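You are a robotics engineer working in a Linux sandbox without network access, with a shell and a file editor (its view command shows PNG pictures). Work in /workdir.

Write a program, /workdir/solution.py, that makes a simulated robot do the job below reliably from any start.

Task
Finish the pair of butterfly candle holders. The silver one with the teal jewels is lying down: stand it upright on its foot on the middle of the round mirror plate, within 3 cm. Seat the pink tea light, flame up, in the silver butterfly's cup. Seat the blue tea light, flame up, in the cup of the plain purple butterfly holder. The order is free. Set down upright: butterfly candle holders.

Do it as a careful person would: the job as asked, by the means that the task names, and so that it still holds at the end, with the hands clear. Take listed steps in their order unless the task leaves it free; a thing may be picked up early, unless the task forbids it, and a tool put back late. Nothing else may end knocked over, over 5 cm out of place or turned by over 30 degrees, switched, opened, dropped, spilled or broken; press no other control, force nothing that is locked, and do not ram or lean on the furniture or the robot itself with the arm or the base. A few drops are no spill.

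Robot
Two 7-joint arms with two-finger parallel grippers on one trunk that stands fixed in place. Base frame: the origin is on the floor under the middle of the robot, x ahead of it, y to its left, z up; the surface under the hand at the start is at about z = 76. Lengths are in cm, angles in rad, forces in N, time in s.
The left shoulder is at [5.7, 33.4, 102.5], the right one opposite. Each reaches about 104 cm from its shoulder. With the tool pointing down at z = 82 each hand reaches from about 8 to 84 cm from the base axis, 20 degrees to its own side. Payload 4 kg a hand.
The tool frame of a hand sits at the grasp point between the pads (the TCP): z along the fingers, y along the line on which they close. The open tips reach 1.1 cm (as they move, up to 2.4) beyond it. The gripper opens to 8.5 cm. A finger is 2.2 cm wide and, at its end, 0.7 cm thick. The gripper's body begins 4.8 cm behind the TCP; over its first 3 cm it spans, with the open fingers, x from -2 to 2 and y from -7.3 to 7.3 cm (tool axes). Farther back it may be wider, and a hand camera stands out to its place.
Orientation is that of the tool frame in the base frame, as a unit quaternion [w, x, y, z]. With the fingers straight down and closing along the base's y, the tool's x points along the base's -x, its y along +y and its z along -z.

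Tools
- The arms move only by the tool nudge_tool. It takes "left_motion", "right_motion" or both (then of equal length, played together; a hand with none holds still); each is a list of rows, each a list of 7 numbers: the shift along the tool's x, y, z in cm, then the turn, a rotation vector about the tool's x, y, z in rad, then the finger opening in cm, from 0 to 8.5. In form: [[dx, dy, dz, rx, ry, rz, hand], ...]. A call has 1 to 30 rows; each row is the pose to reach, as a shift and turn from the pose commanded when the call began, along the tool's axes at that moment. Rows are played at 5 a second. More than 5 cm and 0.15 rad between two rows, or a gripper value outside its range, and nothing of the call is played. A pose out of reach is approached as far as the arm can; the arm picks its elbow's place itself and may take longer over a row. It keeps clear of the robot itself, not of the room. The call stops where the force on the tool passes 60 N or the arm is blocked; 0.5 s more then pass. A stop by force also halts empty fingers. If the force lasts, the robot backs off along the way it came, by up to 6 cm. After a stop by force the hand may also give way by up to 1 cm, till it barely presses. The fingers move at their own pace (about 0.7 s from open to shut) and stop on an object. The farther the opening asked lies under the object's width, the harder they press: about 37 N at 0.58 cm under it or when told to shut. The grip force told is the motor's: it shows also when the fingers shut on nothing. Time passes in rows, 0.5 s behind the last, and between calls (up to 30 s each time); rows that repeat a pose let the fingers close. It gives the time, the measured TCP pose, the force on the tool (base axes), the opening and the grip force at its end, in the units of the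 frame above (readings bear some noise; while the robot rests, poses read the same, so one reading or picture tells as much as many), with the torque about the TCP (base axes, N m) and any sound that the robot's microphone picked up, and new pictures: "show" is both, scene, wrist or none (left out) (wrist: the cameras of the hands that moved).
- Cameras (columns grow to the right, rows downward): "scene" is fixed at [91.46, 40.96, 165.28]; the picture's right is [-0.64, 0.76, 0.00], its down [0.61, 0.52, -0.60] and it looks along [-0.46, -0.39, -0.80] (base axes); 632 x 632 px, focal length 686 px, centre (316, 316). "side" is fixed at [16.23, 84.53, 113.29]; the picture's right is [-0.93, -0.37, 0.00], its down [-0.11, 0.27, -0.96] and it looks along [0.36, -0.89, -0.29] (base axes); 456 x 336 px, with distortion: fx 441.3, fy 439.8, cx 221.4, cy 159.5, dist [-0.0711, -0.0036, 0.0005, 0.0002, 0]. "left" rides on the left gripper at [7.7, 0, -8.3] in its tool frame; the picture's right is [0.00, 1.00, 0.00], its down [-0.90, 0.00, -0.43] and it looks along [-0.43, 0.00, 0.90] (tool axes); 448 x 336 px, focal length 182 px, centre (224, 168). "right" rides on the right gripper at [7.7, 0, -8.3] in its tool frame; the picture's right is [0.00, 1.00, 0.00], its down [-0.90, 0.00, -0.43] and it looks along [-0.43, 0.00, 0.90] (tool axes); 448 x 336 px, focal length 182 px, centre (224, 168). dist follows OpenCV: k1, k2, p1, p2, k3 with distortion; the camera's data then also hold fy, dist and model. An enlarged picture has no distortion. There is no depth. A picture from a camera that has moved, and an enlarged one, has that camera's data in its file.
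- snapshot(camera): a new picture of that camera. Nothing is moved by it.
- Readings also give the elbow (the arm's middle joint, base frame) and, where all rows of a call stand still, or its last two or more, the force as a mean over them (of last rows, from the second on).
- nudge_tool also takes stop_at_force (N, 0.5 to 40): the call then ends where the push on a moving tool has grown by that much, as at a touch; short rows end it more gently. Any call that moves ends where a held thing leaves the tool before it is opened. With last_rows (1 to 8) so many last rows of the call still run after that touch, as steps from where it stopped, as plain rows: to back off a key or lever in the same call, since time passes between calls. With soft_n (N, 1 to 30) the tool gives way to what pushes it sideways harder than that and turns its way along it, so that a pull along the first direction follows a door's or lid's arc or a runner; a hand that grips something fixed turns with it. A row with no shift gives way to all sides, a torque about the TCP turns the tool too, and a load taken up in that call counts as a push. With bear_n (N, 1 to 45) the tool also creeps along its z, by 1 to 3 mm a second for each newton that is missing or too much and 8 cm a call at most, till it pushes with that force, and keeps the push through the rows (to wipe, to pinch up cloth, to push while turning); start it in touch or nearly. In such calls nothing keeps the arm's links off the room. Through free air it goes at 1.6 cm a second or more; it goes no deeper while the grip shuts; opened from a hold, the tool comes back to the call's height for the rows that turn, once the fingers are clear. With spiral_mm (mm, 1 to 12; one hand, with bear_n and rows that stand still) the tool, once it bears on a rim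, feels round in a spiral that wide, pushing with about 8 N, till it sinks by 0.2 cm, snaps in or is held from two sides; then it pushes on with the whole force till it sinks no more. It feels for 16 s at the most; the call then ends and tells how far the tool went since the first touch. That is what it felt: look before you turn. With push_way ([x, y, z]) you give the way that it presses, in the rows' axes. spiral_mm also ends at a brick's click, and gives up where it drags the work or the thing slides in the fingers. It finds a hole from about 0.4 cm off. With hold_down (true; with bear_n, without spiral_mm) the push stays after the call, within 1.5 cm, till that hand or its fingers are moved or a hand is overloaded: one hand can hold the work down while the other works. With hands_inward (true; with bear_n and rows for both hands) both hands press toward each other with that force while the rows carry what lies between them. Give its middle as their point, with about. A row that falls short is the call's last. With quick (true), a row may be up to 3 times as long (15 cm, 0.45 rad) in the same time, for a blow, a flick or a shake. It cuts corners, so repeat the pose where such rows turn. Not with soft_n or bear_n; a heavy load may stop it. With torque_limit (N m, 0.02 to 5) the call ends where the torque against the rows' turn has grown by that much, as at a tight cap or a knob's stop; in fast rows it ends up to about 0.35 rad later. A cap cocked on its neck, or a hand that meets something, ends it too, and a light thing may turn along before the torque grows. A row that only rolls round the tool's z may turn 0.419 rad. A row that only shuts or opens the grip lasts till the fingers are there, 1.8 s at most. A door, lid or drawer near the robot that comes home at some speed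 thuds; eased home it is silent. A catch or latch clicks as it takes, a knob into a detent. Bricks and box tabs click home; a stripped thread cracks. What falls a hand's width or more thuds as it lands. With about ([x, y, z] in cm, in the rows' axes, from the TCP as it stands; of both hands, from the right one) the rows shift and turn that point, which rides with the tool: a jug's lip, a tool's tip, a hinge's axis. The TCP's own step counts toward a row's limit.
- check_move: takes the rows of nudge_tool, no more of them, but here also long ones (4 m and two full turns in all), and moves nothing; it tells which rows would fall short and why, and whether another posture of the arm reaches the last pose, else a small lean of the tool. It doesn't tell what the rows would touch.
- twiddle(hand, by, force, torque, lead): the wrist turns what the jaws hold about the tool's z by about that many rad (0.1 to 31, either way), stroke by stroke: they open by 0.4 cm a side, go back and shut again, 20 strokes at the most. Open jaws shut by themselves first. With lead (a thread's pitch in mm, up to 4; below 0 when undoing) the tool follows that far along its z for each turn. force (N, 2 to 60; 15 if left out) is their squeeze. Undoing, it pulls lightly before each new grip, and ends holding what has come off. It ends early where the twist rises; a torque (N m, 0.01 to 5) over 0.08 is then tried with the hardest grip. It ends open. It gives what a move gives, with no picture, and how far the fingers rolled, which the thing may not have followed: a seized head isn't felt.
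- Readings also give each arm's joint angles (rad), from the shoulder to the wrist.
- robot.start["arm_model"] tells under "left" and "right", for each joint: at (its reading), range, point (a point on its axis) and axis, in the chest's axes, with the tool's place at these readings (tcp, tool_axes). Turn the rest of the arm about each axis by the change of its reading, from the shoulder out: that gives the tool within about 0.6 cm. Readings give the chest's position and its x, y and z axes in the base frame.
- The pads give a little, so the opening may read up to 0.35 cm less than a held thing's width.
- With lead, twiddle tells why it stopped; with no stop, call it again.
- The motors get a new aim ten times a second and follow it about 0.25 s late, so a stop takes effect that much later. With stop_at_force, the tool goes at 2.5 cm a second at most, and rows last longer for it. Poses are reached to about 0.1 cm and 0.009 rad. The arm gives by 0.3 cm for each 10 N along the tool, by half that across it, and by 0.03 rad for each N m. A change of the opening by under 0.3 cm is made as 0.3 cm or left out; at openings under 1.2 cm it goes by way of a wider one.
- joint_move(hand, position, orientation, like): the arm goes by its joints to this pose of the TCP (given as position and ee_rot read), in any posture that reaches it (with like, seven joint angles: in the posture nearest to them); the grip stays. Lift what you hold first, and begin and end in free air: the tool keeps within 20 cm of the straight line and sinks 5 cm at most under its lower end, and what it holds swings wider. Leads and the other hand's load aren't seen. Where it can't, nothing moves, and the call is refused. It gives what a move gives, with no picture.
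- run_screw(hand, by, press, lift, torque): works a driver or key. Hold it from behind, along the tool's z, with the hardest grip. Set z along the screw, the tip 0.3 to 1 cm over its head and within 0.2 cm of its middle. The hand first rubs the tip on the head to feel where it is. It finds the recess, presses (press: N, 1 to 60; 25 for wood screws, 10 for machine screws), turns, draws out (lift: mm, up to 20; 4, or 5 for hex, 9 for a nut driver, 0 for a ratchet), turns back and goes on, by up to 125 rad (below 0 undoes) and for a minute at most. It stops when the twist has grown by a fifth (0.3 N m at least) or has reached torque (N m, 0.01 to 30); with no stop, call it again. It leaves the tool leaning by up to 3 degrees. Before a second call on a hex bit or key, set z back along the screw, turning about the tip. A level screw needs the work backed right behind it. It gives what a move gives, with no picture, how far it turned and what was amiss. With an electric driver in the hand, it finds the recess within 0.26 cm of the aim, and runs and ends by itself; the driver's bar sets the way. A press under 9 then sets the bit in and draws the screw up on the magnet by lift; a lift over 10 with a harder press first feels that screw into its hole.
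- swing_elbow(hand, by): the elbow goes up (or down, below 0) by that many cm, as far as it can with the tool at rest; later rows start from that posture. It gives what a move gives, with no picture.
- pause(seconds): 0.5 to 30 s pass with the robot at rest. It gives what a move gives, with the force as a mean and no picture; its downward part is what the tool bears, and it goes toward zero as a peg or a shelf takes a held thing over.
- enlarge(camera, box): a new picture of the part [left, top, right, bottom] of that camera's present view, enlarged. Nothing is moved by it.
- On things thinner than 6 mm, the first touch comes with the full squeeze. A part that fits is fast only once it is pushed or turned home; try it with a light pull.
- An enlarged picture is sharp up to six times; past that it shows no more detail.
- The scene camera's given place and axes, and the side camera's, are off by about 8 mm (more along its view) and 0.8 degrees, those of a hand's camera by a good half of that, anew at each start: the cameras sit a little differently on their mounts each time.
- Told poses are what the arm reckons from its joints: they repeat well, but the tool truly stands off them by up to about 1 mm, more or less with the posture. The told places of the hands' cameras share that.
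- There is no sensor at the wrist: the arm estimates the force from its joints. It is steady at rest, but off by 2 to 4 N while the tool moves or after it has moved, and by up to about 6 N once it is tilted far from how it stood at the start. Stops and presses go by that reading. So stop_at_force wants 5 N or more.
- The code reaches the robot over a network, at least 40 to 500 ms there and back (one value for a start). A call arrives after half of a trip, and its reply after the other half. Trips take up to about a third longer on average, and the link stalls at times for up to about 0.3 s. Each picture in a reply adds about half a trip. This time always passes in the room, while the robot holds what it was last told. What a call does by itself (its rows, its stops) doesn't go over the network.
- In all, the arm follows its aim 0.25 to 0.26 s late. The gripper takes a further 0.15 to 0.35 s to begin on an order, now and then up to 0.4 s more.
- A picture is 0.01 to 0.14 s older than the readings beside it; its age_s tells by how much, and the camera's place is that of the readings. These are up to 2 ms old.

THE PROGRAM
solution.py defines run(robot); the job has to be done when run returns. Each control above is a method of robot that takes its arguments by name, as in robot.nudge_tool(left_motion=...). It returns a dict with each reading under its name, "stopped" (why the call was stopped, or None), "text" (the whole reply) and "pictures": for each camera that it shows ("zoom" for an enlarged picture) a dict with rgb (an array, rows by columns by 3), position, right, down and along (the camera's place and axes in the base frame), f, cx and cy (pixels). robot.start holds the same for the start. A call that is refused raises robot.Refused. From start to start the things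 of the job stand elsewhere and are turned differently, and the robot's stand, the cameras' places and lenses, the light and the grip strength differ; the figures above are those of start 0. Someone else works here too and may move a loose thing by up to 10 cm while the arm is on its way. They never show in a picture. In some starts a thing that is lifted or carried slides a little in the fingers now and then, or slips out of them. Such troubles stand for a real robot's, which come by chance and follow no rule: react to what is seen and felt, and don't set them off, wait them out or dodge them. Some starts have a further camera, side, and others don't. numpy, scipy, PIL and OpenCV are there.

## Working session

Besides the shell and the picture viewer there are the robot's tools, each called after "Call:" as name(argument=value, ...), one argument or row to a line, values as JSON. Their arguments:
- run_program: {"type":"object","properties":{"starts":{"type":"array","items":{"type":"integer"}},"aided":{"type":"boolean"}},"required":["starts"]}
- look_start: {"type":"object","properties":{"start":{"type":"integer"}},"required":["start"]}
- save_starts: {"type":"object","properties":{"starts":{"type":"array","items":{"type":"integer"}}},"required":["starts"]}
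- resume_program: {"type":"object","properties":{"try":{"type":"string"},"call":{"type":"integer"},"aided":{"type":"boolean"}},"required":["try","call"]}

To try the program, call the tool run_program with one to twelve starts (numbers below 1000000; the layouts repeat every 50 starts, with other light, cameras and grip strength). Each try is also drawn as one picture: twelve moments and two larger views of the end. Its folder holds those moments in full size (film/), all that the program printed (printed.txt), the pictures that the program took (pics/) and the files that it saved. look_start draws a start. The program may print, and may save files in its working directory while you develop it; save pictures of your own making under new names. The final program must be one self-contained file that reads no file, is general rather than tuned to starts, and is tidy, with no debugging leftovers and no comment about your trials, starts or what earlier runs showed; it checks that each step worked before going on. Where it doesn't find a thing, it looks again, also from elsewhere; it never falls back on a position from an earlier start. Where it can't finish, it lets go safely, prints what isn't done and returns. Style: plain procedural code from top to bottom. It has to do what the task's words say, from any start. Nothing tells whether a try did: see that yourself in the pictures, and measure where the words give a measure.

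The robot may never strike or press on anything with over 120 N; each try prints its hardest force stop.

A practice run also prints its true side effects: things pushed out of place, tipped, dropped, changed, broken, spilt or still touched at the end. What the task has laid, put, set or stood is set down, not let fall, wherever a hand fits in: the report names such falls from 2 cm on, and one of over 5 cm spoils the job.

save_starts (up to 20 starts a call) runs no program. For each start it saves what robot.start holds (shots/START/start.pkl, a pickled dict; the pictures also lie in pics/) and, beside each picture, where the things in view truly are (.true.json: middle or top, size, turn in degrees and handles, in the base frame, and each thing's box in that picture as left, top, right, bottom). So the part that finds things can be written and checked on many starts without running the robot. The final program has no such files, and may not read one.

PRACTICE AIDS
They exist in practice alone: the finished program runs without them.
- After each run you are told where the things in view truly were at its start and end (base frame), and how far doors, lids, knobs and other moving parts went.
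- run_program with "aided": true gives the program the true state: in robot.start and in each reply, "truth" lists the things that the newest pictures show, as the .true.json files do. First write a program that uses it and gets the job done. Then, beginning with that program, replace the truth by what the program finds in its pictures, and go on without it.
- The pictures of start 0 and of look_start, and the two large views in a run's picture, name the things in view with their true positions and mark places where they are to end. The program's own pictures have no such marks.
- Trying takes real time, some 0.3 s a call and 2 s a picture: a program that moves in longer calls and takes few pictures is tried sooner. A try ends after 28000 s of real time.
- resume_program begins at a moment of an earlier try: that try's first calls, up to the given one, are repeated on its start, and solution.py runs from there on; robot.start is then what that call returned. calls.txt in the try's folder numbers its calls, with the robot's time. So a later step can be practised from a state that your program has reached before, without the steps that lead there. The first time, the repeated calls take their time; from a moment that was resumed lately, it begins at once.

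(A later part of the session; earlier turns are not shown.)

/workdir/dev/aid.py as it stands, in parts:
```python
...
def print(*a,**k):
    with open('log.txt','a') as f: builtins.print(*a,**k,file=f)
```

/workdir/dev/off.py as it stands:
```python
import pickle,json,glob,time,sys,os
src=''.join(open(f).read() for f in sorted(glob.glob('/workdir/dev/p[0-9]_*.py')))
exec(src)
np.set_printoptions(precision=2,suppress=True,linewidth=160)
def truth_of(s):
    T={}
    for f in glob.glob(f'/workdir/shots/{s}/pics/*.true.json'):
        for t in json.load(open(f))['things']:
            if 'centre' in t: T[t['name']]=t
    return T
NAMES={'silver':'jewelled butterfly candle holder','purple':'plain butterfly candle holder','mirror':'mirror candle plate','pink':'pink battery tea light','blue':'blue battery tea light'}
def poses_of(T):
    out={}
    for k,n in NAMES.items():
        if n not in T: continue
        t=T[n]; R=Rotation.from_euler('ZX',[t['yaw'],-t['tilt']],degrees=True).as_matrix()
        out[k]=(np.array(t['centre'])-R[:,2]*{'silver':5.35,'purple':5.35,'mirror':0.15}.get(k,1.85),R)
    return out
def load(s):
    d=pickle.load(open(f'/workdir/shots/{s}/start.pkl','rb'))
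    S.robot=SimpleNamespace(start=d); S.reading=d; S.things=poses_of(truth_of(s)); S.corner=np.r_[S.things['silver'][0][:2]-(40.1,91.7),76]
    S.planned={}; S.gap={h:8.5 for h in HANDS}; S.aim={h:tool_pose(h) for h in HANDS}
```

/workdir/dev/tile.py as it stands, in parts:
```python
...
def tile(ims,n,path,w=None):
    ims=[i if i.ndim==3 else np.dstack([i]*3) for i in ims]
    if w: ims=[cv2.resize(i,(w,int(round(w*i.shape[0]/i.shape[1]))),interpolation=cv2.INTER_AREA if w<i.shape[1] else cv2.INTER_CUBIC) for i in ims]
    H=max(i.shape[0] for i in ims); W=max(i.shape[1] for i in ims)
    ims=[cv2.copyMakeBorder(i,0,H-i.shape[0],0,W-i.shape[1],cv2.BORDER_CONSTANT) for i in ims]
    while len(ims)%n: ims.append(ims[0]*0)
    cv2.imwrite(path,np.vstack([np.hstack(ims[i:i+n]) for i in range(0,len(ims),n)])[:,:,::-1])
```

```bash
cd /workdir; cat dev/tile.py dev/pics.py dev/m2.py dev/k3.py; nproc; free -g
```

```text
import cv2,numpy as np
def tile(ims,n,path,w=None):
    ims=[i if i.ndim==3 else np.dstack([i]*3) for i in ims]
    if w: ims=[cv2.resize(i,(w,int(round(w*i.shape[0]/i.shape[1]))),interpolation=cv2.INTER_AREA if w<i.shape[1] else cv2.INTER_CUBIC) for i in ims]
    H=max(i.shape[0] for i in ims); W=max(i.shape[1] for i in ims)
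    ims=[cv2.copyMakeBorder(i,0,H-i.shape[0],0,W-i.shape[1],cv2.BORDER_CONSTANT) for i in ims]
    while len(ims)%n: ims.append(ims[0]*0)
    cv2.imwrite(path,np.vstack([np.hstack(ims[i:i+n]) for i in range(0,len(ims),n)])[:,:,::-1])
import sys,cv2,glob,tile
d=sys.argv[1]; n=int(sys.argv[2]); w=int(sys.argv[3]); ims=[]
for a in sys.argv[4:]:
    for f in sorted(glob.glob(f'../runs/{d}*/pics/{a}*.png')):
        im=cv2.imread(f)[:,:,::-1].copy(); cv2.putText(im,f.split('/')[-1][:-4],(3,14),0,0.5,(255,0,0),1); ims.append(im)
tile.tile(ims,n,'a.png',w)
import pickle,tile,cv2,numpy as np,json
from scipy.optimize import least_squares
from scipy.spatial.transform import Rotation as Rot
from scipy import ndimage as ni
np.set_printoptions(precision=3,suppress=True)
o=pickle.load(open('../runs/005_start0/shots.pkl','rb'))
def purple(im):
    f=im.astype(np.float32)+4
    l=np.log(f); return l[...,2]-l[...,1]
def cam(i,c):
    _,h,(p,R),z=o[i]
    M=R@Rot.from_rotvec(c[3:]).as_matrix()@R.T
    return dict(position=z['position']+R@c[:3],A=np.array([M@z['right'],M@z['down'],M@z['along']]),f=z['f'],cx=z['cx'],cy=z['cy'])
def proj(c,X):
    d=(X-c['position'])@c['A'].T
    return d[...,:2]/d[...,2:]*c['f']+[c['cx'],c['cy']]
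def W(p,X): return Rot.from_euler('z',p[2]).apply(X)+[p[0],p[1],76.0]
def circ(t,r,y,z): return np.c_[r*np.cos(t),y+r*np.sin(t),z+0*t]
# params: cam6, x,y,yaw, Rf, cupy,Rc,Hc, tip xyz
x=np.array([0,0,0,0,0,0, 50.5,-27.3,-0.14, 4.0,0.8,2.1,1.7, 6.4,0.5,10.65])
tips={2:[(66,242),(400,158)],7:[(389,45),(65,46)],5:[(389,238),(52,190)],6:[(394,131),(90,286)],4:[(314,326),(97,61)]}
for it,rng in enumerate((14,8,4,3,2)):
    obs=[]
    for i in range(8):
        c=cam(i,x[:6]); im=o[i][3]['rgb']; g=cv2.GaussianBlur(im.astype(np.float32).mean(2),(0,0),0.7); pu=cv2.GaussianBlur(purple(im),(0,0),0.7)
        for kind in ('foot','cup'):
            if i==7 and kind=='cup': continue
            if kind=='cup' and it<2: continue
            t=np.linspace(0.1,np.pi-0.1,40) if i!=7 else np.linspace(np.pi+0.3,2*np.pi-0.3,40)
            if kind=='cup': t=np.linspace(-0.7,np.pi+0.7,50)
            f=(lambda t,x:circ(t,x[9],0,0.05)) if kind=='foot' else (lambda t,x:circ(t,x[11],x[10],x[12]))
            u=proj(c,W(x[6:9],f(t,x))); v=proj(c,W(x[6:9],f(t+0.01,x)))-u; n=np.c_[v[:,1],-v[:,0]]; n/=np.linalg.norm(n,axis=1)[:,None]
            n*=np.sign(((u-u.mean(0))*n).sum(1))[:,None]
            s=np.arange(-rng,rng+.01,0.25); P=u[:,None]+n[:,None]*s[None,:,None]
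            pr=ni.map_coordinates(g,[P[...,1],P[...,0]],order=3)
            sc=np.gradient(pr,axis=1) if kind=='foot' else -np.gradient(np.gradient(pr,axis=1),axis=1)
            k=sc.argmax(1); obs.append((i,f,t,P[np.arange(len(t)),k],n))
    def res(x):
        r=[]
        for i,f,t,P,n in obs: r.append(((proj(cam(i,x[:6]),W(x[6:9],f(t,x)))-P)*n).sum(1))
        for i,tp in tips.items():
            u=proj(cam(i,x[:6]),W(x[6:9],np.array([[x[13],x[14],x[15]],[-x[13],x[14],x[15]]])))
            tp=np.array(tp); 
            if np.linalg.norm(u-tp)>np.linalg.norm(u-tp[::-1]): tp=tp[::-1]
            r.append((u-tp).ravel()*1.5)
        r.append(x[:3]/0.4);r.append(x[3:6]/0.008); r.append([(x[15]-10.68)*30]); r.append((x[10:13]-[0.8,2.1,1.7])*0.3)
        return np.concatenate(r)
    S=least_squares(res,x,loss='soft_l1',f_scale=0.7); x=S.x; print(x,np.median(abs(S.fun)),S.fun[-27:-7])
pickle.dump(x,open('m2.pkl','wb'))
exec(open('off.py').read())
e=open('exp.py').read(); exec(e[e.index('def setup_poses'):e.index('def fix')])
for s in map(int,sys.argv[1:]):
    load(s)
    if len(S.things)<5: continue
    setup_poses(); out=[]
    def rep(j,t): out.append('%s %s s%.2f c%.2f k%.2f %.0fs'%(j.name,j.hand[0],j.score,j.chain,j.cost,time.time()-t) if j else 'none %.0fs'%(time.time()-t))
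    for step in (('blue','purple'),None,('pink','silver')):
        t=time.time(); j=plan_seating(*step) if step else plan_standing(); rep(j,t)
        if j is None and step:
            t=time.time(); j=plan_passing(step[0]); rep(j,t)
            if j: S.things[j.name]=j.goal; t=time.time(); j=plan_seating(*step); rep(j,t)
        if j is None: out.append('FAIL'); break
        S.things[j.name]=j.goal
    print(s,' | '.join(out),flush=True)
2
               total        used        free      shared  buff/cache   available
Mem:               3           0           3           0           0           3
Swap:              0           0           0
```

```bash
cd /workdir/dev; cat > lg.py <<'EOF'
import pickle,sys,cv2,tile,glob
# lg.py RUNGLOB ncols width tagprefix...
ims=[]
for d in sorted(glob.glob('../runs/'+sys.argv[1])):
    try: L=pickle.load(open(d+'/log.pkl','rb'))
    except Exception: continue
    for i,e in enumerate(L):
        if any(e['tag'].startswith(t) for t in sys.argv[4:]):
            im=e['pic']['rgb'].copy(); cv2.putText(im,d.split('/')[-1][4:]+' %d '%i+e['tag'],(3,14),0,0.5,(255,0,0),1); ims.append(im)
print(len(ims),set(i.shape for i in ims))
tile.tile(ims,int(sys.argv[2]),'a.png',int(sys.argv[3]))
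EOF
python3 lg.py '010_start0' 4 448 startf survey hover_ over_ after_ | head
```

```text
22 {(336, 448, 3)}
```

View /workdir/dev/a.png

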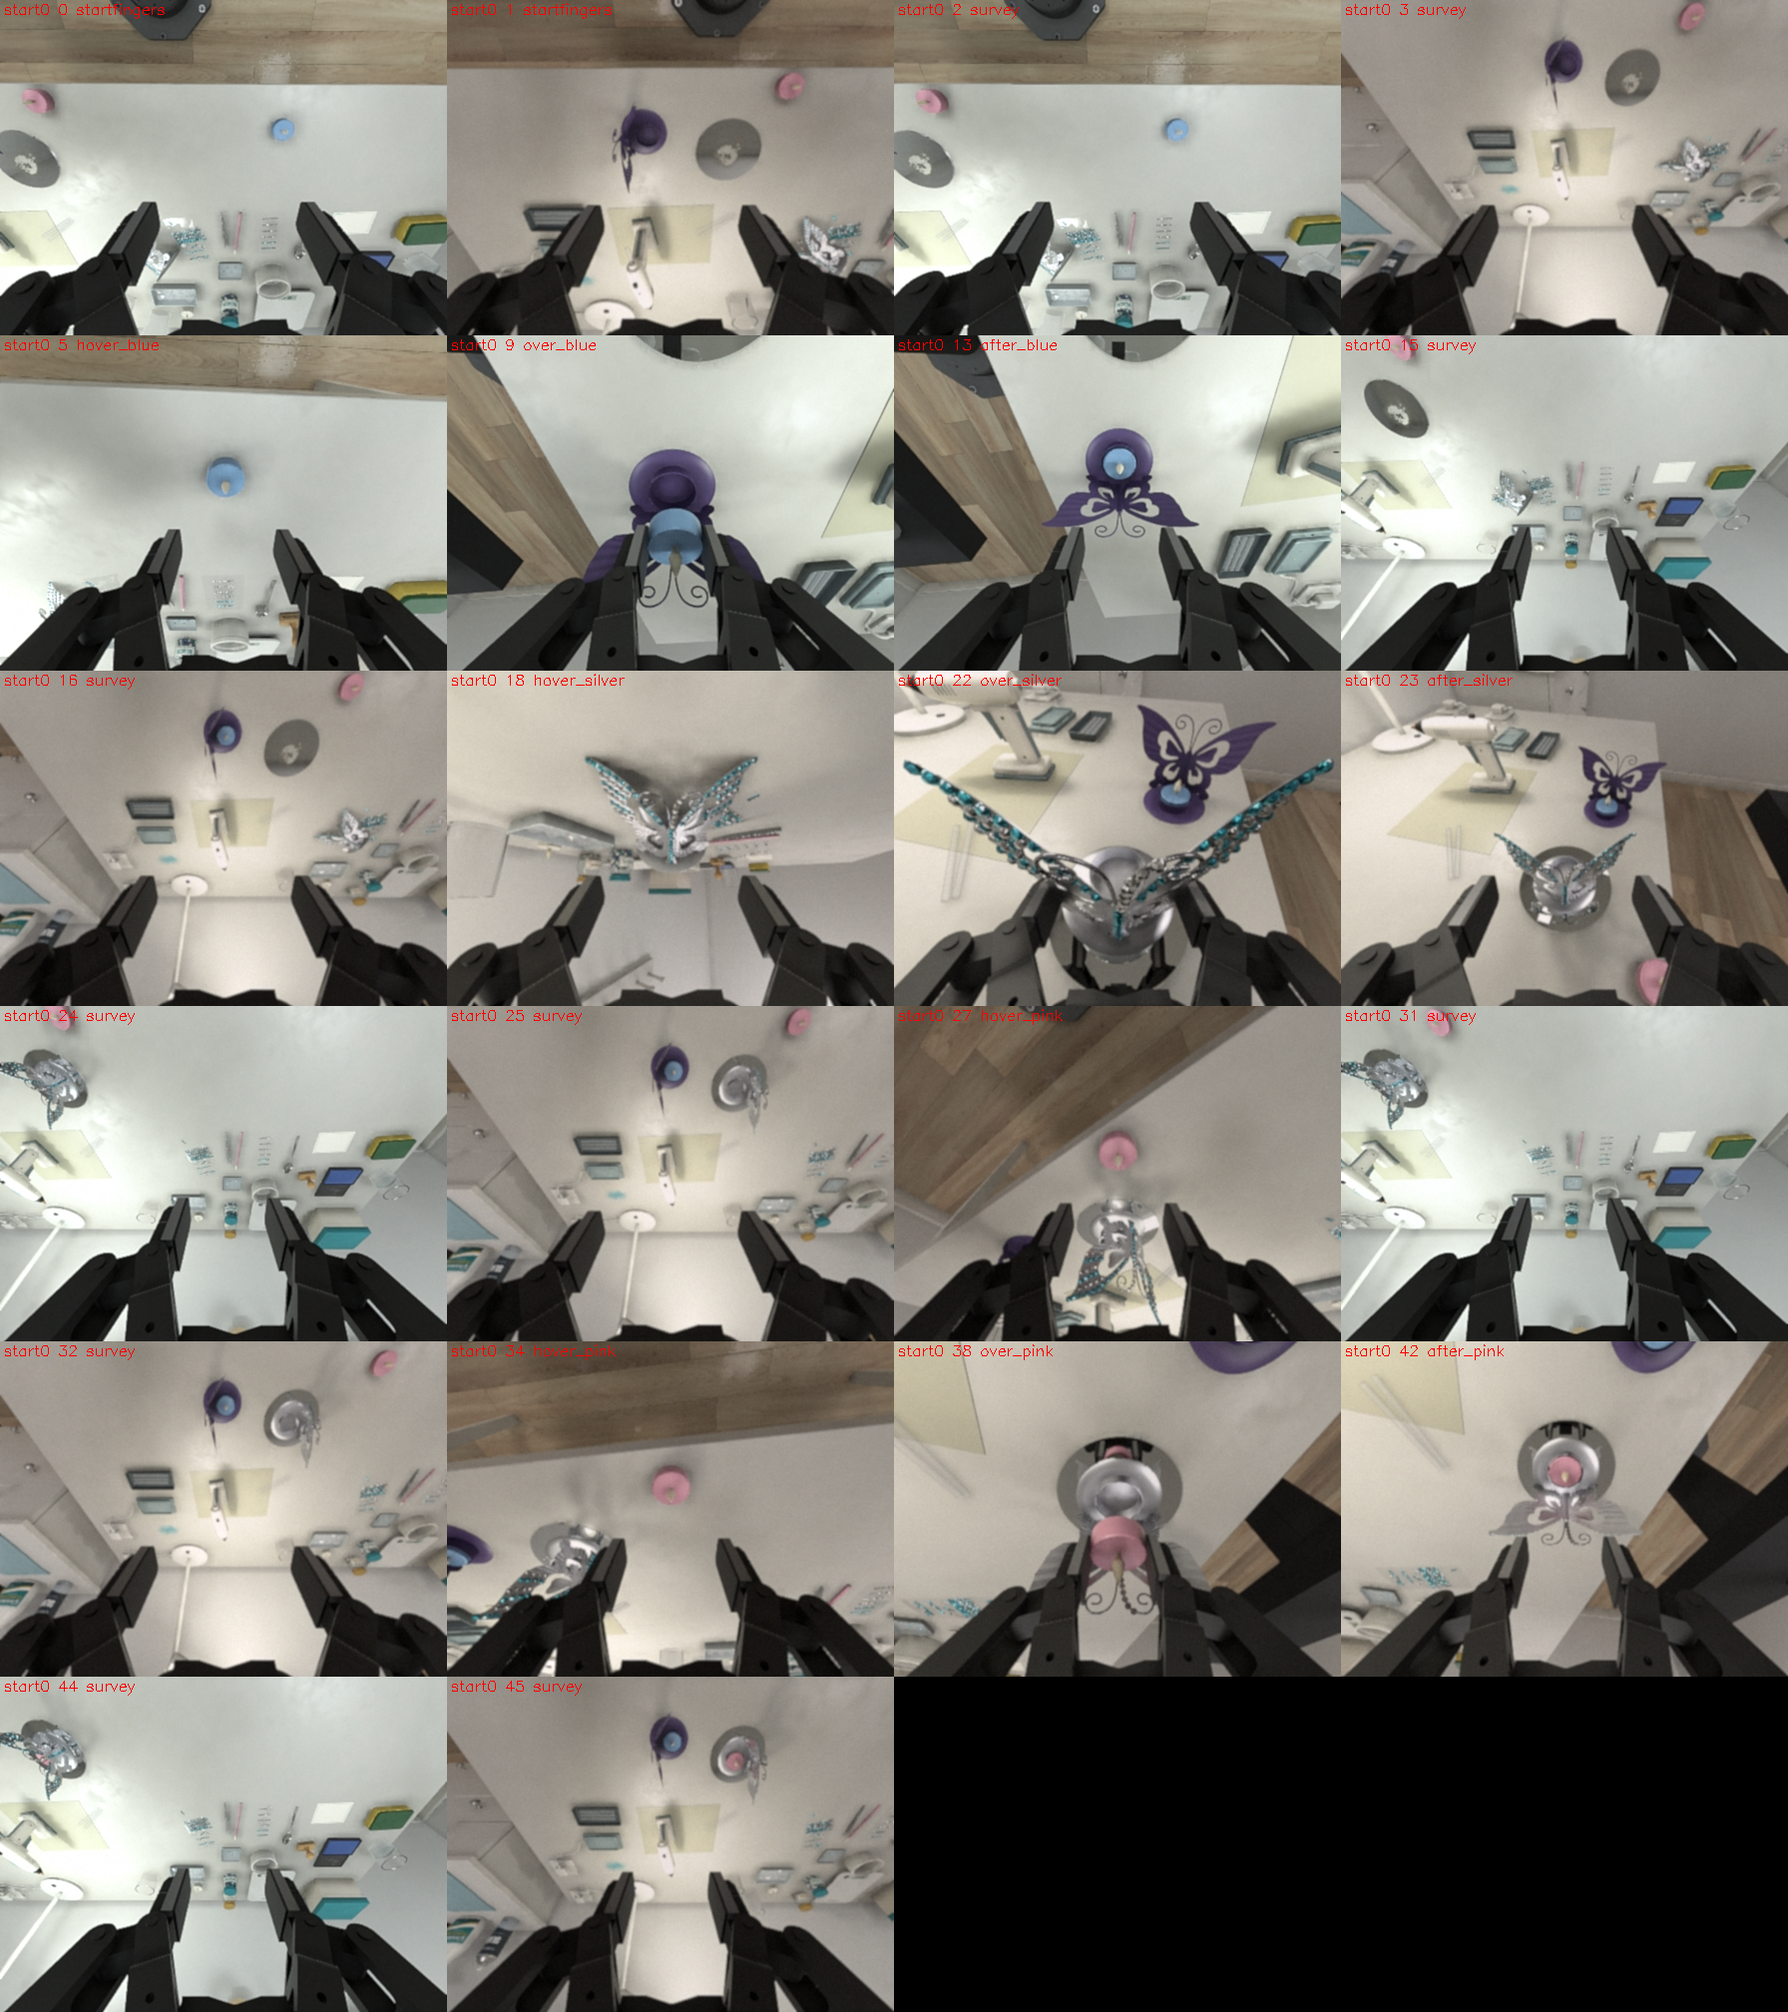

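```bash
cd /workdir/dev; python3 lg.py '010_start[07]' 4 448 near_ gripped_ cup_ held_ close_
```

```text
25 {(336, 448, 3)}
```

View /workdir/dev/a.png

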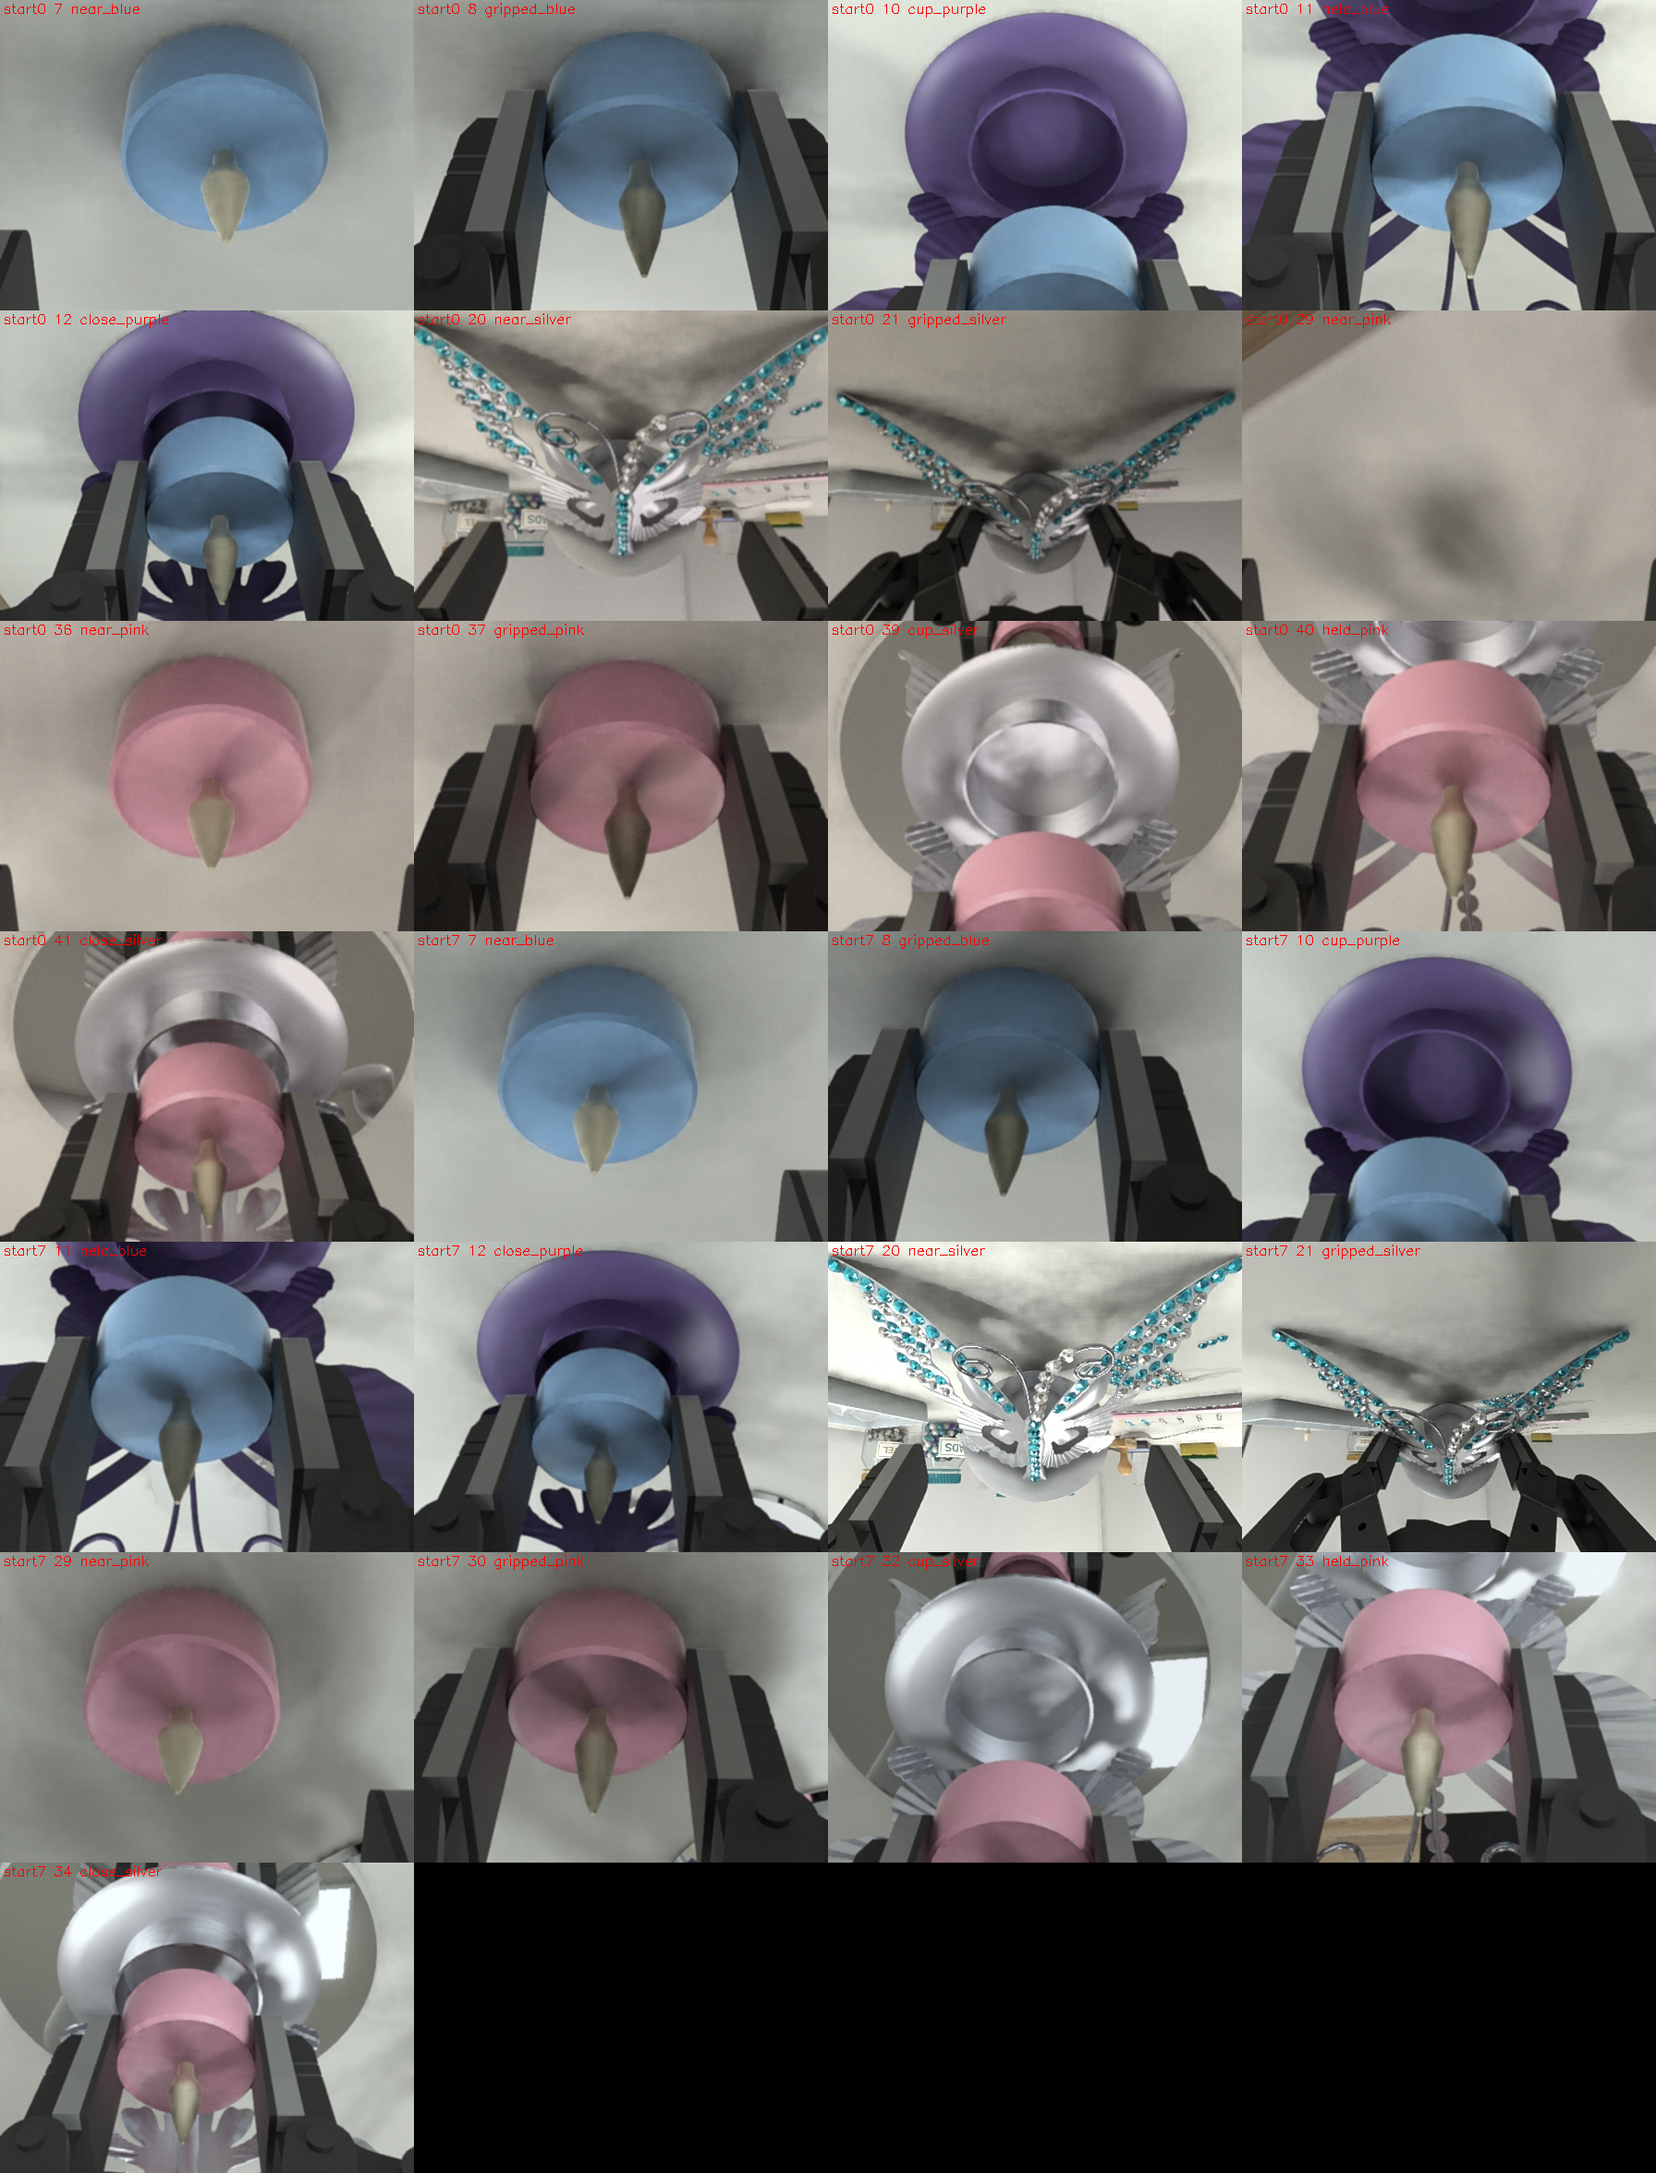

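```bash
cd /workdir/dev; cat > f1.py <<'EOF'
import pickle,cv2,numpy as np,tile
ims=[]
for s in (0,3,11,25):
    d=pickle.load(open(f'../shots/{s}/start.pkl','rb'))
    for h in ('left','right'):
        c=d['pictures'][h]; im=c['rgb'][180:336,84:364]
        ims.append((255*(im/255.)**0.6).astype(np.uint8))
        print(s,h,c['f'],c['cx'],c['cy'],d[h+'_finger_gap'],d[h+'_position'],d[h+'_ee_rot'],[k for k in c])
tile.tile(ims,2,'a.png',840)
EOF
python3 f1.py
```

```text
0 left 182.4 224.0 168.0 8.52 [46.53, 28.12, 101.81] [0.001, 0.0, 1.0, 0.0] ['position', 'right', 'down', 'along', 'f', 'cx', 'cy', 'age_s', 'rgb']
0 right 182.4 224.0 168.0 8.52 [49.54, -22.38, 101.15] [0.0, 0.0, 1.0, 0.0] ['position', 'right', 'down', 'along', 'f', 'cx', 'cy', 'age_s', 'rgb']
3 left 182.4 224.0 168.0 8.52 [51.73, 35.41, 102.66] [0.001, 0.0, 1.0, 0.0] ['position', 'right', 'down', 'along', 'f', 'cx', 'cy', 'age_s', 'rgb']
3 right 182.4 224.0 168.0 8.52 [45.57, -6.26, 110.79] [0.0, 0.001, 1.0, 0.001] ['position', 'right', 'down', 'along', 'f', 'cx', 'cy', 'age_s', 'rgb']
11 left 182.4 224.0 168.0 8.51 [45.08, 30.32, 108.65] [0.0, 0.001, 1.0, 0.0] ['position', 'right', 'down', 'along', 'f', 'cx', 'cy', 'age_s', 'rgb']
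11 right 182.4 224.0 168.0 8.51 [45.53, -6.86, 110.33] [0.001, 0.002, 1.0, 0.001] ['position', 'right', 'down', 'along', 'f', 'cx', 'cy', 'age_s', 'rgb']
25 left 182.4 224.0 168.0 8.53 [44.39, 12.06, 105.22] [0.0, 0.0, 1.0, 0.0] ['position', 'right', 'down', 'along', 'f', 'cx', 'cy', 'age_s', 'rgb']
25 right 182.4 224.0 168.0 8.53 [48.58, -24.37, 103.72] [0.001, 0.001, 1.0, 0.0] ['position', 'right', 'down', 'along', 'f', 'cx', 'cy', 'age_s', 'rgb']
```

View /workdir/dev/a.png

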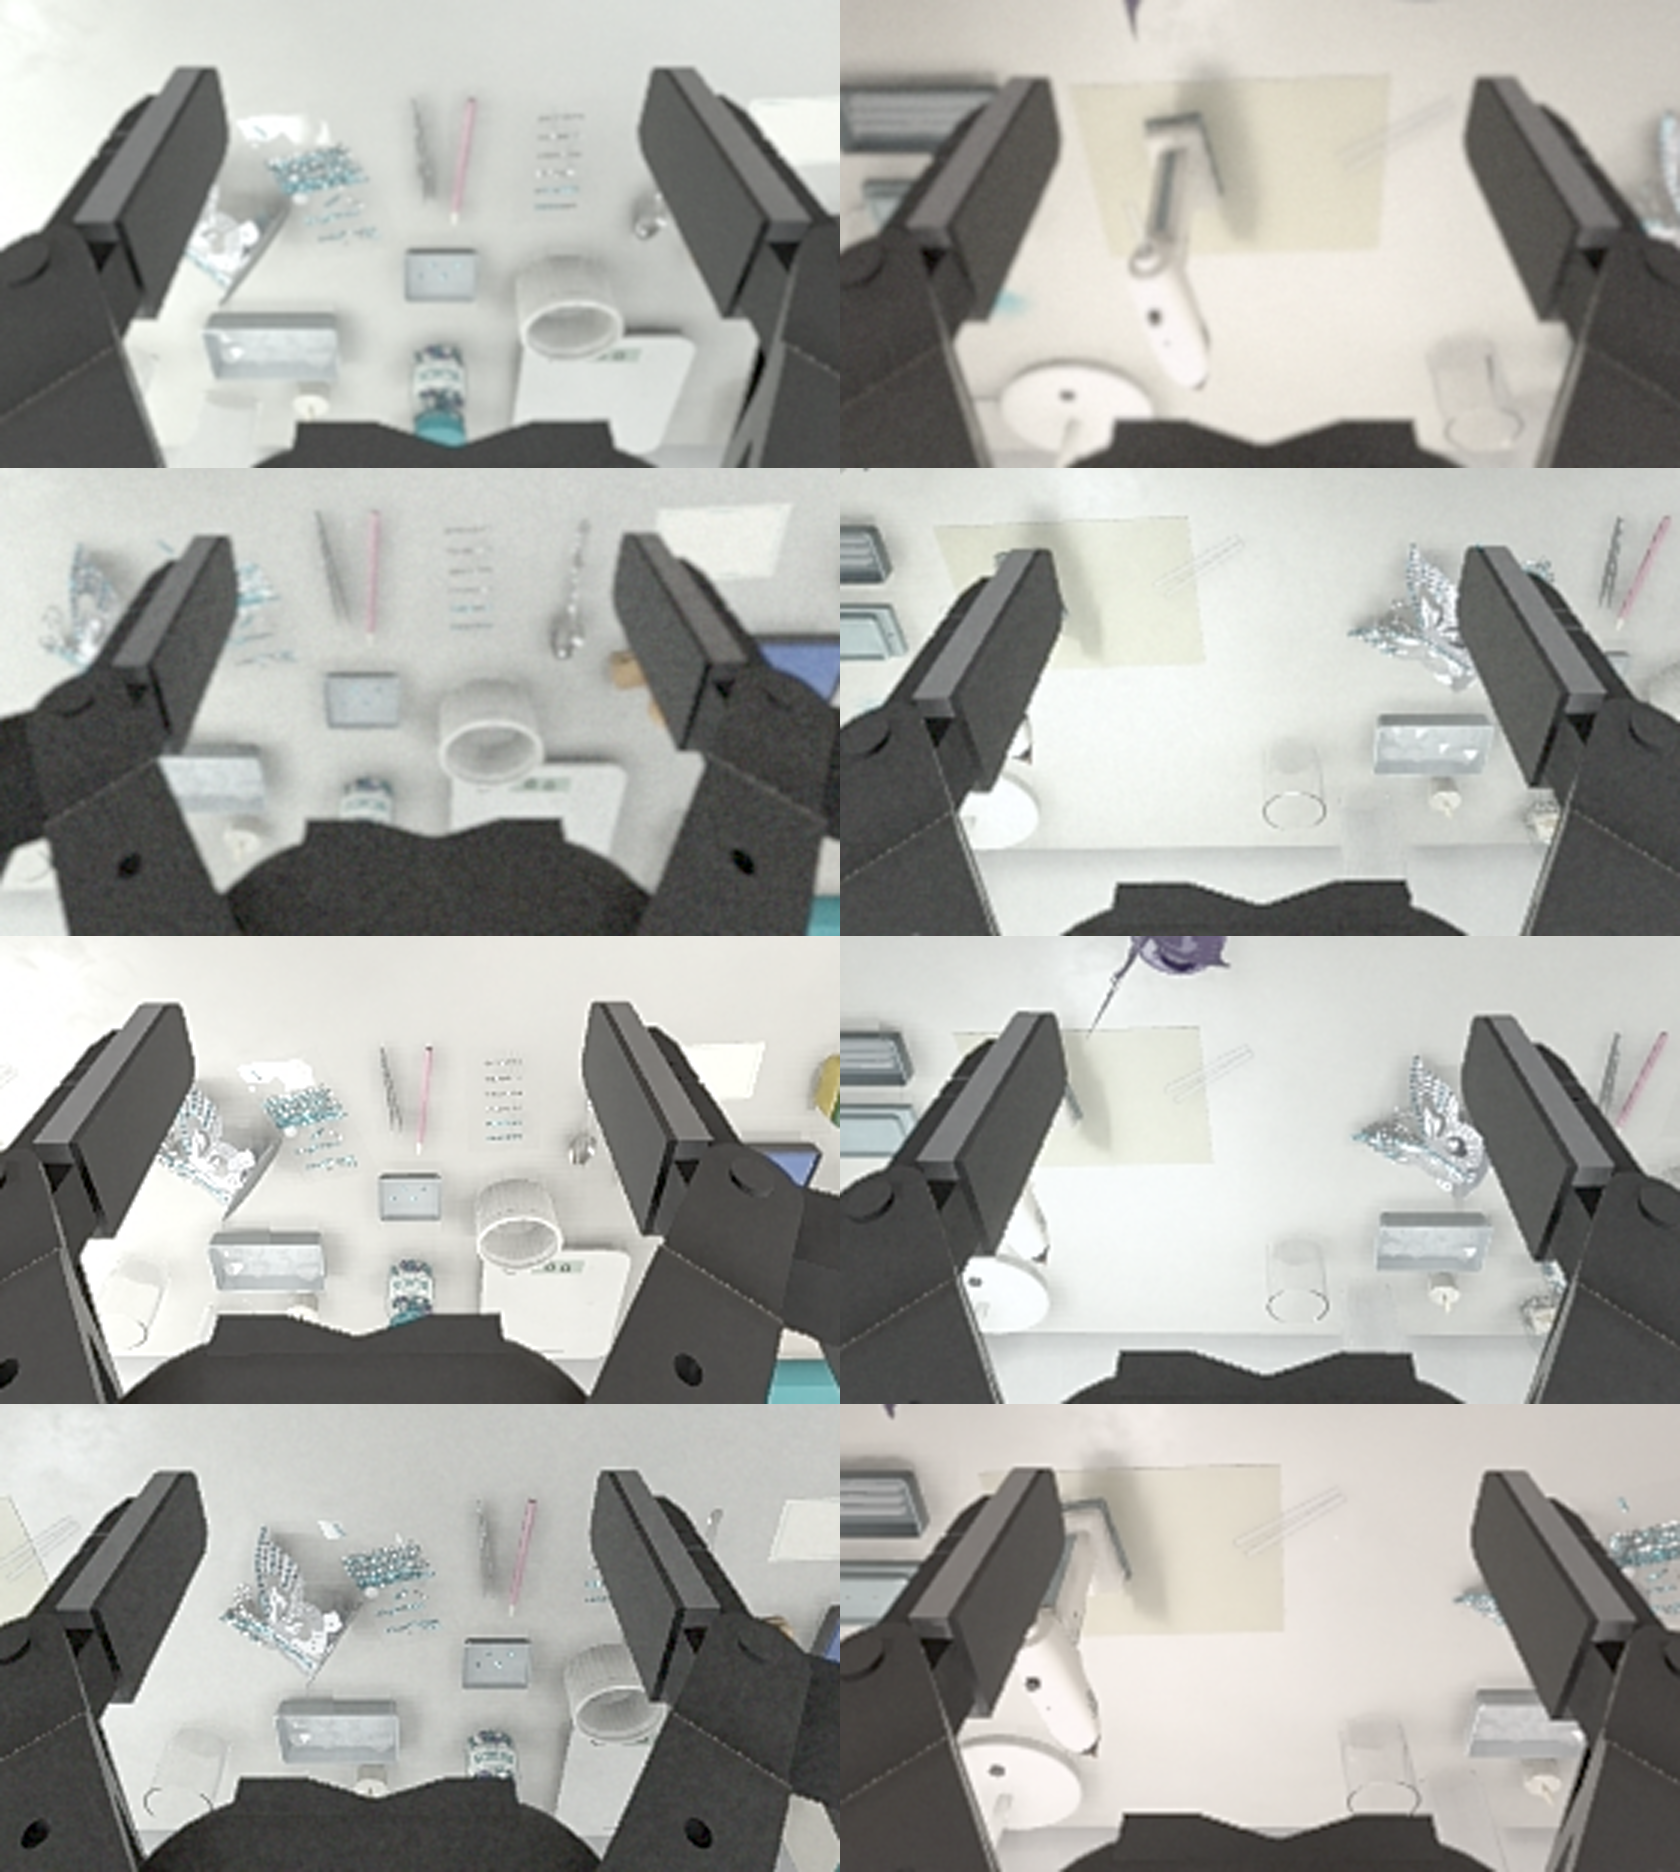

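```bash
cd /workdir/dev; cat > f2.py <<'EOF'
import pickle,cv2,numpy as np,tile
from scipy.spatial.transform import Rotation as Rot
np.set_printoptions(precision=4,suppress=True)
L=pickle.load(open('../runs/010_start0/log.pkl','rb'))
for e in L[:12:2]:
    c=e['pic']; p,R=e['tool']; A=np.column_stack([c[k] for k in ('right','down','along')])
    print(e['tag'],c['f'],c['cx'],c['cy'],R.T@(c['position']-p),(R.T@A).ravel(),c['position'],c['along'])
acc=0
for s in range(50):
    d=pickle.load(open(f'../shots/{s}/start.pkl','rb'))
    for h in ('left','right'):
        acc=acc+(d['pictures'][h]['rgb'].mean(2)<90)
im=(acc*2.55).astype(np.uint8); m=(acc>50).astype(np.uint8)
cs,_=cv2.findContours(m,cv2.RETR_EXTERNAL,cv2.CHAIN_APPROX_NONE); c=max(cs,key=len); print(cv2.approxPolyDP(c,1.2,True)[:,0].tolist())
tile.tile([im],1,'a.png',896)
EOF
python3 f2.py
```

```text
startfingers 182.4 224.0 168.0 [ 7.7234 -0.05   -8.3255] [ 0.0016 -0.902  -0.4318  1.      0.0019 -0.0003  0.0011 -0.4318  0.902 ] [ 38.79  28.07 110.12] [ 0.4336 -0.0003 -0.9011]
survey 182.4 224.0 168.0 [ 7.7134 -0.0666 -8.3153] [ 0.0013 -0.9024 -0.431   1.      0.0007  0.0013 -0.0009 -0.431   0.9024] [ 38.79  28.07 110.11] [ 0.4328 -0.0005 -0.9015]Traceback (most recent call last):
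  File "/workdir/dev/f2.py", line 6, in <module>
    c=e['pic']; p,R=e['tool']; A=np.column_stack([c[k] for k in ('right','down','along')])
                    ~^^^^^^^^
KeyError: 'tool'
```

```bash
cd /workdir/dev; sed -i "s/for e in L\[:12:2\]:/for e in [e for e in L if 'tool' in e][2:22:3]:/" f2.py; python3 f2.py; grep -n "f\b\|cx" ../runs/010_start0/calls.txt | head -3; head -30 ../runs/010_start0/calls.txt
```

```text
survey 182.4 224.0 168.0 [ 7.7134 -0.0666 -8.3153] [ 0.0013 -0.9024 -0.431   1.      0.0007  0.0013 -0.0009 -0.431   0.9024] [ 38.79  28.07 110.11] [ 0.4328 -0.0005 -0.9015]
hoverzoom_blue 1047.8 229.7 288.6 [ 7.6993 -0.0676 -8.2832] [ 0.0005 -0.9021 -0.4316  1.     -0.0001  0.0011 -0.0011 -0.4315  0.9021] [37.65 38.22 93.55] [ 0.6086  0.0213 -0.7932]
over_blue 182.4 224.0 168.0 [ 7.7504 -0.0655 -8.2646] [ 0.0026 -0.9026 -0.4304  1.      0.002   0.0019 -0.0009 -0.4304  0.9026] [ 51.98 -16.87  91.48] [-0.0833 -0.6023 -0.7939]
close_purple 528.4 224.0 98.5 [ 7.6986 -0.0326 -8.3927] [ 0.0018 -0.9029 -0.4298  1.      0.0015  0.0013 -0.0006 -0.4299  0.9029] [ 51.92 -16.81  88.07] [-0.084  -0.6039 -0.7926]
survey 182.4 224.0 168.0 [ 7.7338 -0.0422 -8.3184] [ 0.0017 -0.9021 -0.4315  1.      0.0013  0.0012 -0.0005 -0.4315  0.9021] [ 40.14  26.93 121.68] [ 0.6767  0.0023 -0.7363]
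hoverzoom_silver 457.4 224.0 213.1 [ 7.6048  0.0647 -8.351 ] [ 0.0023 -0.9016 -0.4325  1.      0.0012  0.0028 -0.002  -0.4326  0.9016] [70.51 -4.83 85.77] [ 0.4199  0.8677 -0.266 ]
over_silver 182.4 224.0 168.0 [ 7.646   0.019  -8.3915] [-0.0003 -0.9025 -0.4306  1.      0.0002 -0.0013  0.0013 -0.4306  0.9026] [52.68 -5.72 93.07] [ 0.1641 -0.6006 -0.7826]
[[0, 303], [0, 335], [71, 335], [73, 332], [75, 334], [80, 327], [82, 330], [82, 335], [447, 335], [447, 300], [445, 300], [437, 290], [412, 271], [403, 271], [389, 264], [383, 265], [373, 263], [364, 258], [355, 250], [348, 248], [345, 242], [340, 239], [314, 212], [313, 213], [303, 205], [299, 206], [297, 204], [290, 211], [290, 230], [311, 277], [315, 280], [318, 292], [313, 311], [301, 324], [294, 321], [292, 323], [290, 321], [287, 322], [263, 310], [260, 306], [254, 305], [236, 306], [230, 308], [229, 310], [223, 309], [219, 311], [209, 310], [198, 306], [189, 306], [177, 311], [176, 310], [161, 321], [156, 321], [147, 326], [141, 326], [137, 321], [131, 305], [127, 288], [135, 278], [157, 233], [157, 228], [159, 226], [158, 214], [153, 204], [142, 206], [129, 215], [106, 245], [86, 260], [74, 266], [51, 267], [38, 270], [23, 280]]
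1 0.2 s snapshot
2 0.3 s snapshot
3 2.2 s joint_move
4 2.3 s snapshot
5 2.4 s snapshot
6 2.5 s snapshot
7 12.5 s joint_move
8 18.9 s joint_move
9 20.6 s joint_move
10 22.2 s nudge_tool
11 25.6 s joint_move
12 27.4 s joint_move
13 30.7 s joint_move
14 32.1 s joint_move
15 32.1 s snapshot
16 32.2 s enlarge
17 33.2 s nudge_tool
18 33.3 s enlarge
19 35.4 s nudge_tool
20 37.0 s nudge_tool
21 37.1 s enlarge
22 37.9 s nudge_tool
23 43.9 s nudge_tool
24 45.1 s nudge_tool
25 45.2 s snapshot
26 45.3 s enlarge
27 45.4 s enlarge
28 46.4 s nudge_tool
29 46.5 s enlarge
30 47.2 s nudge_tool
```

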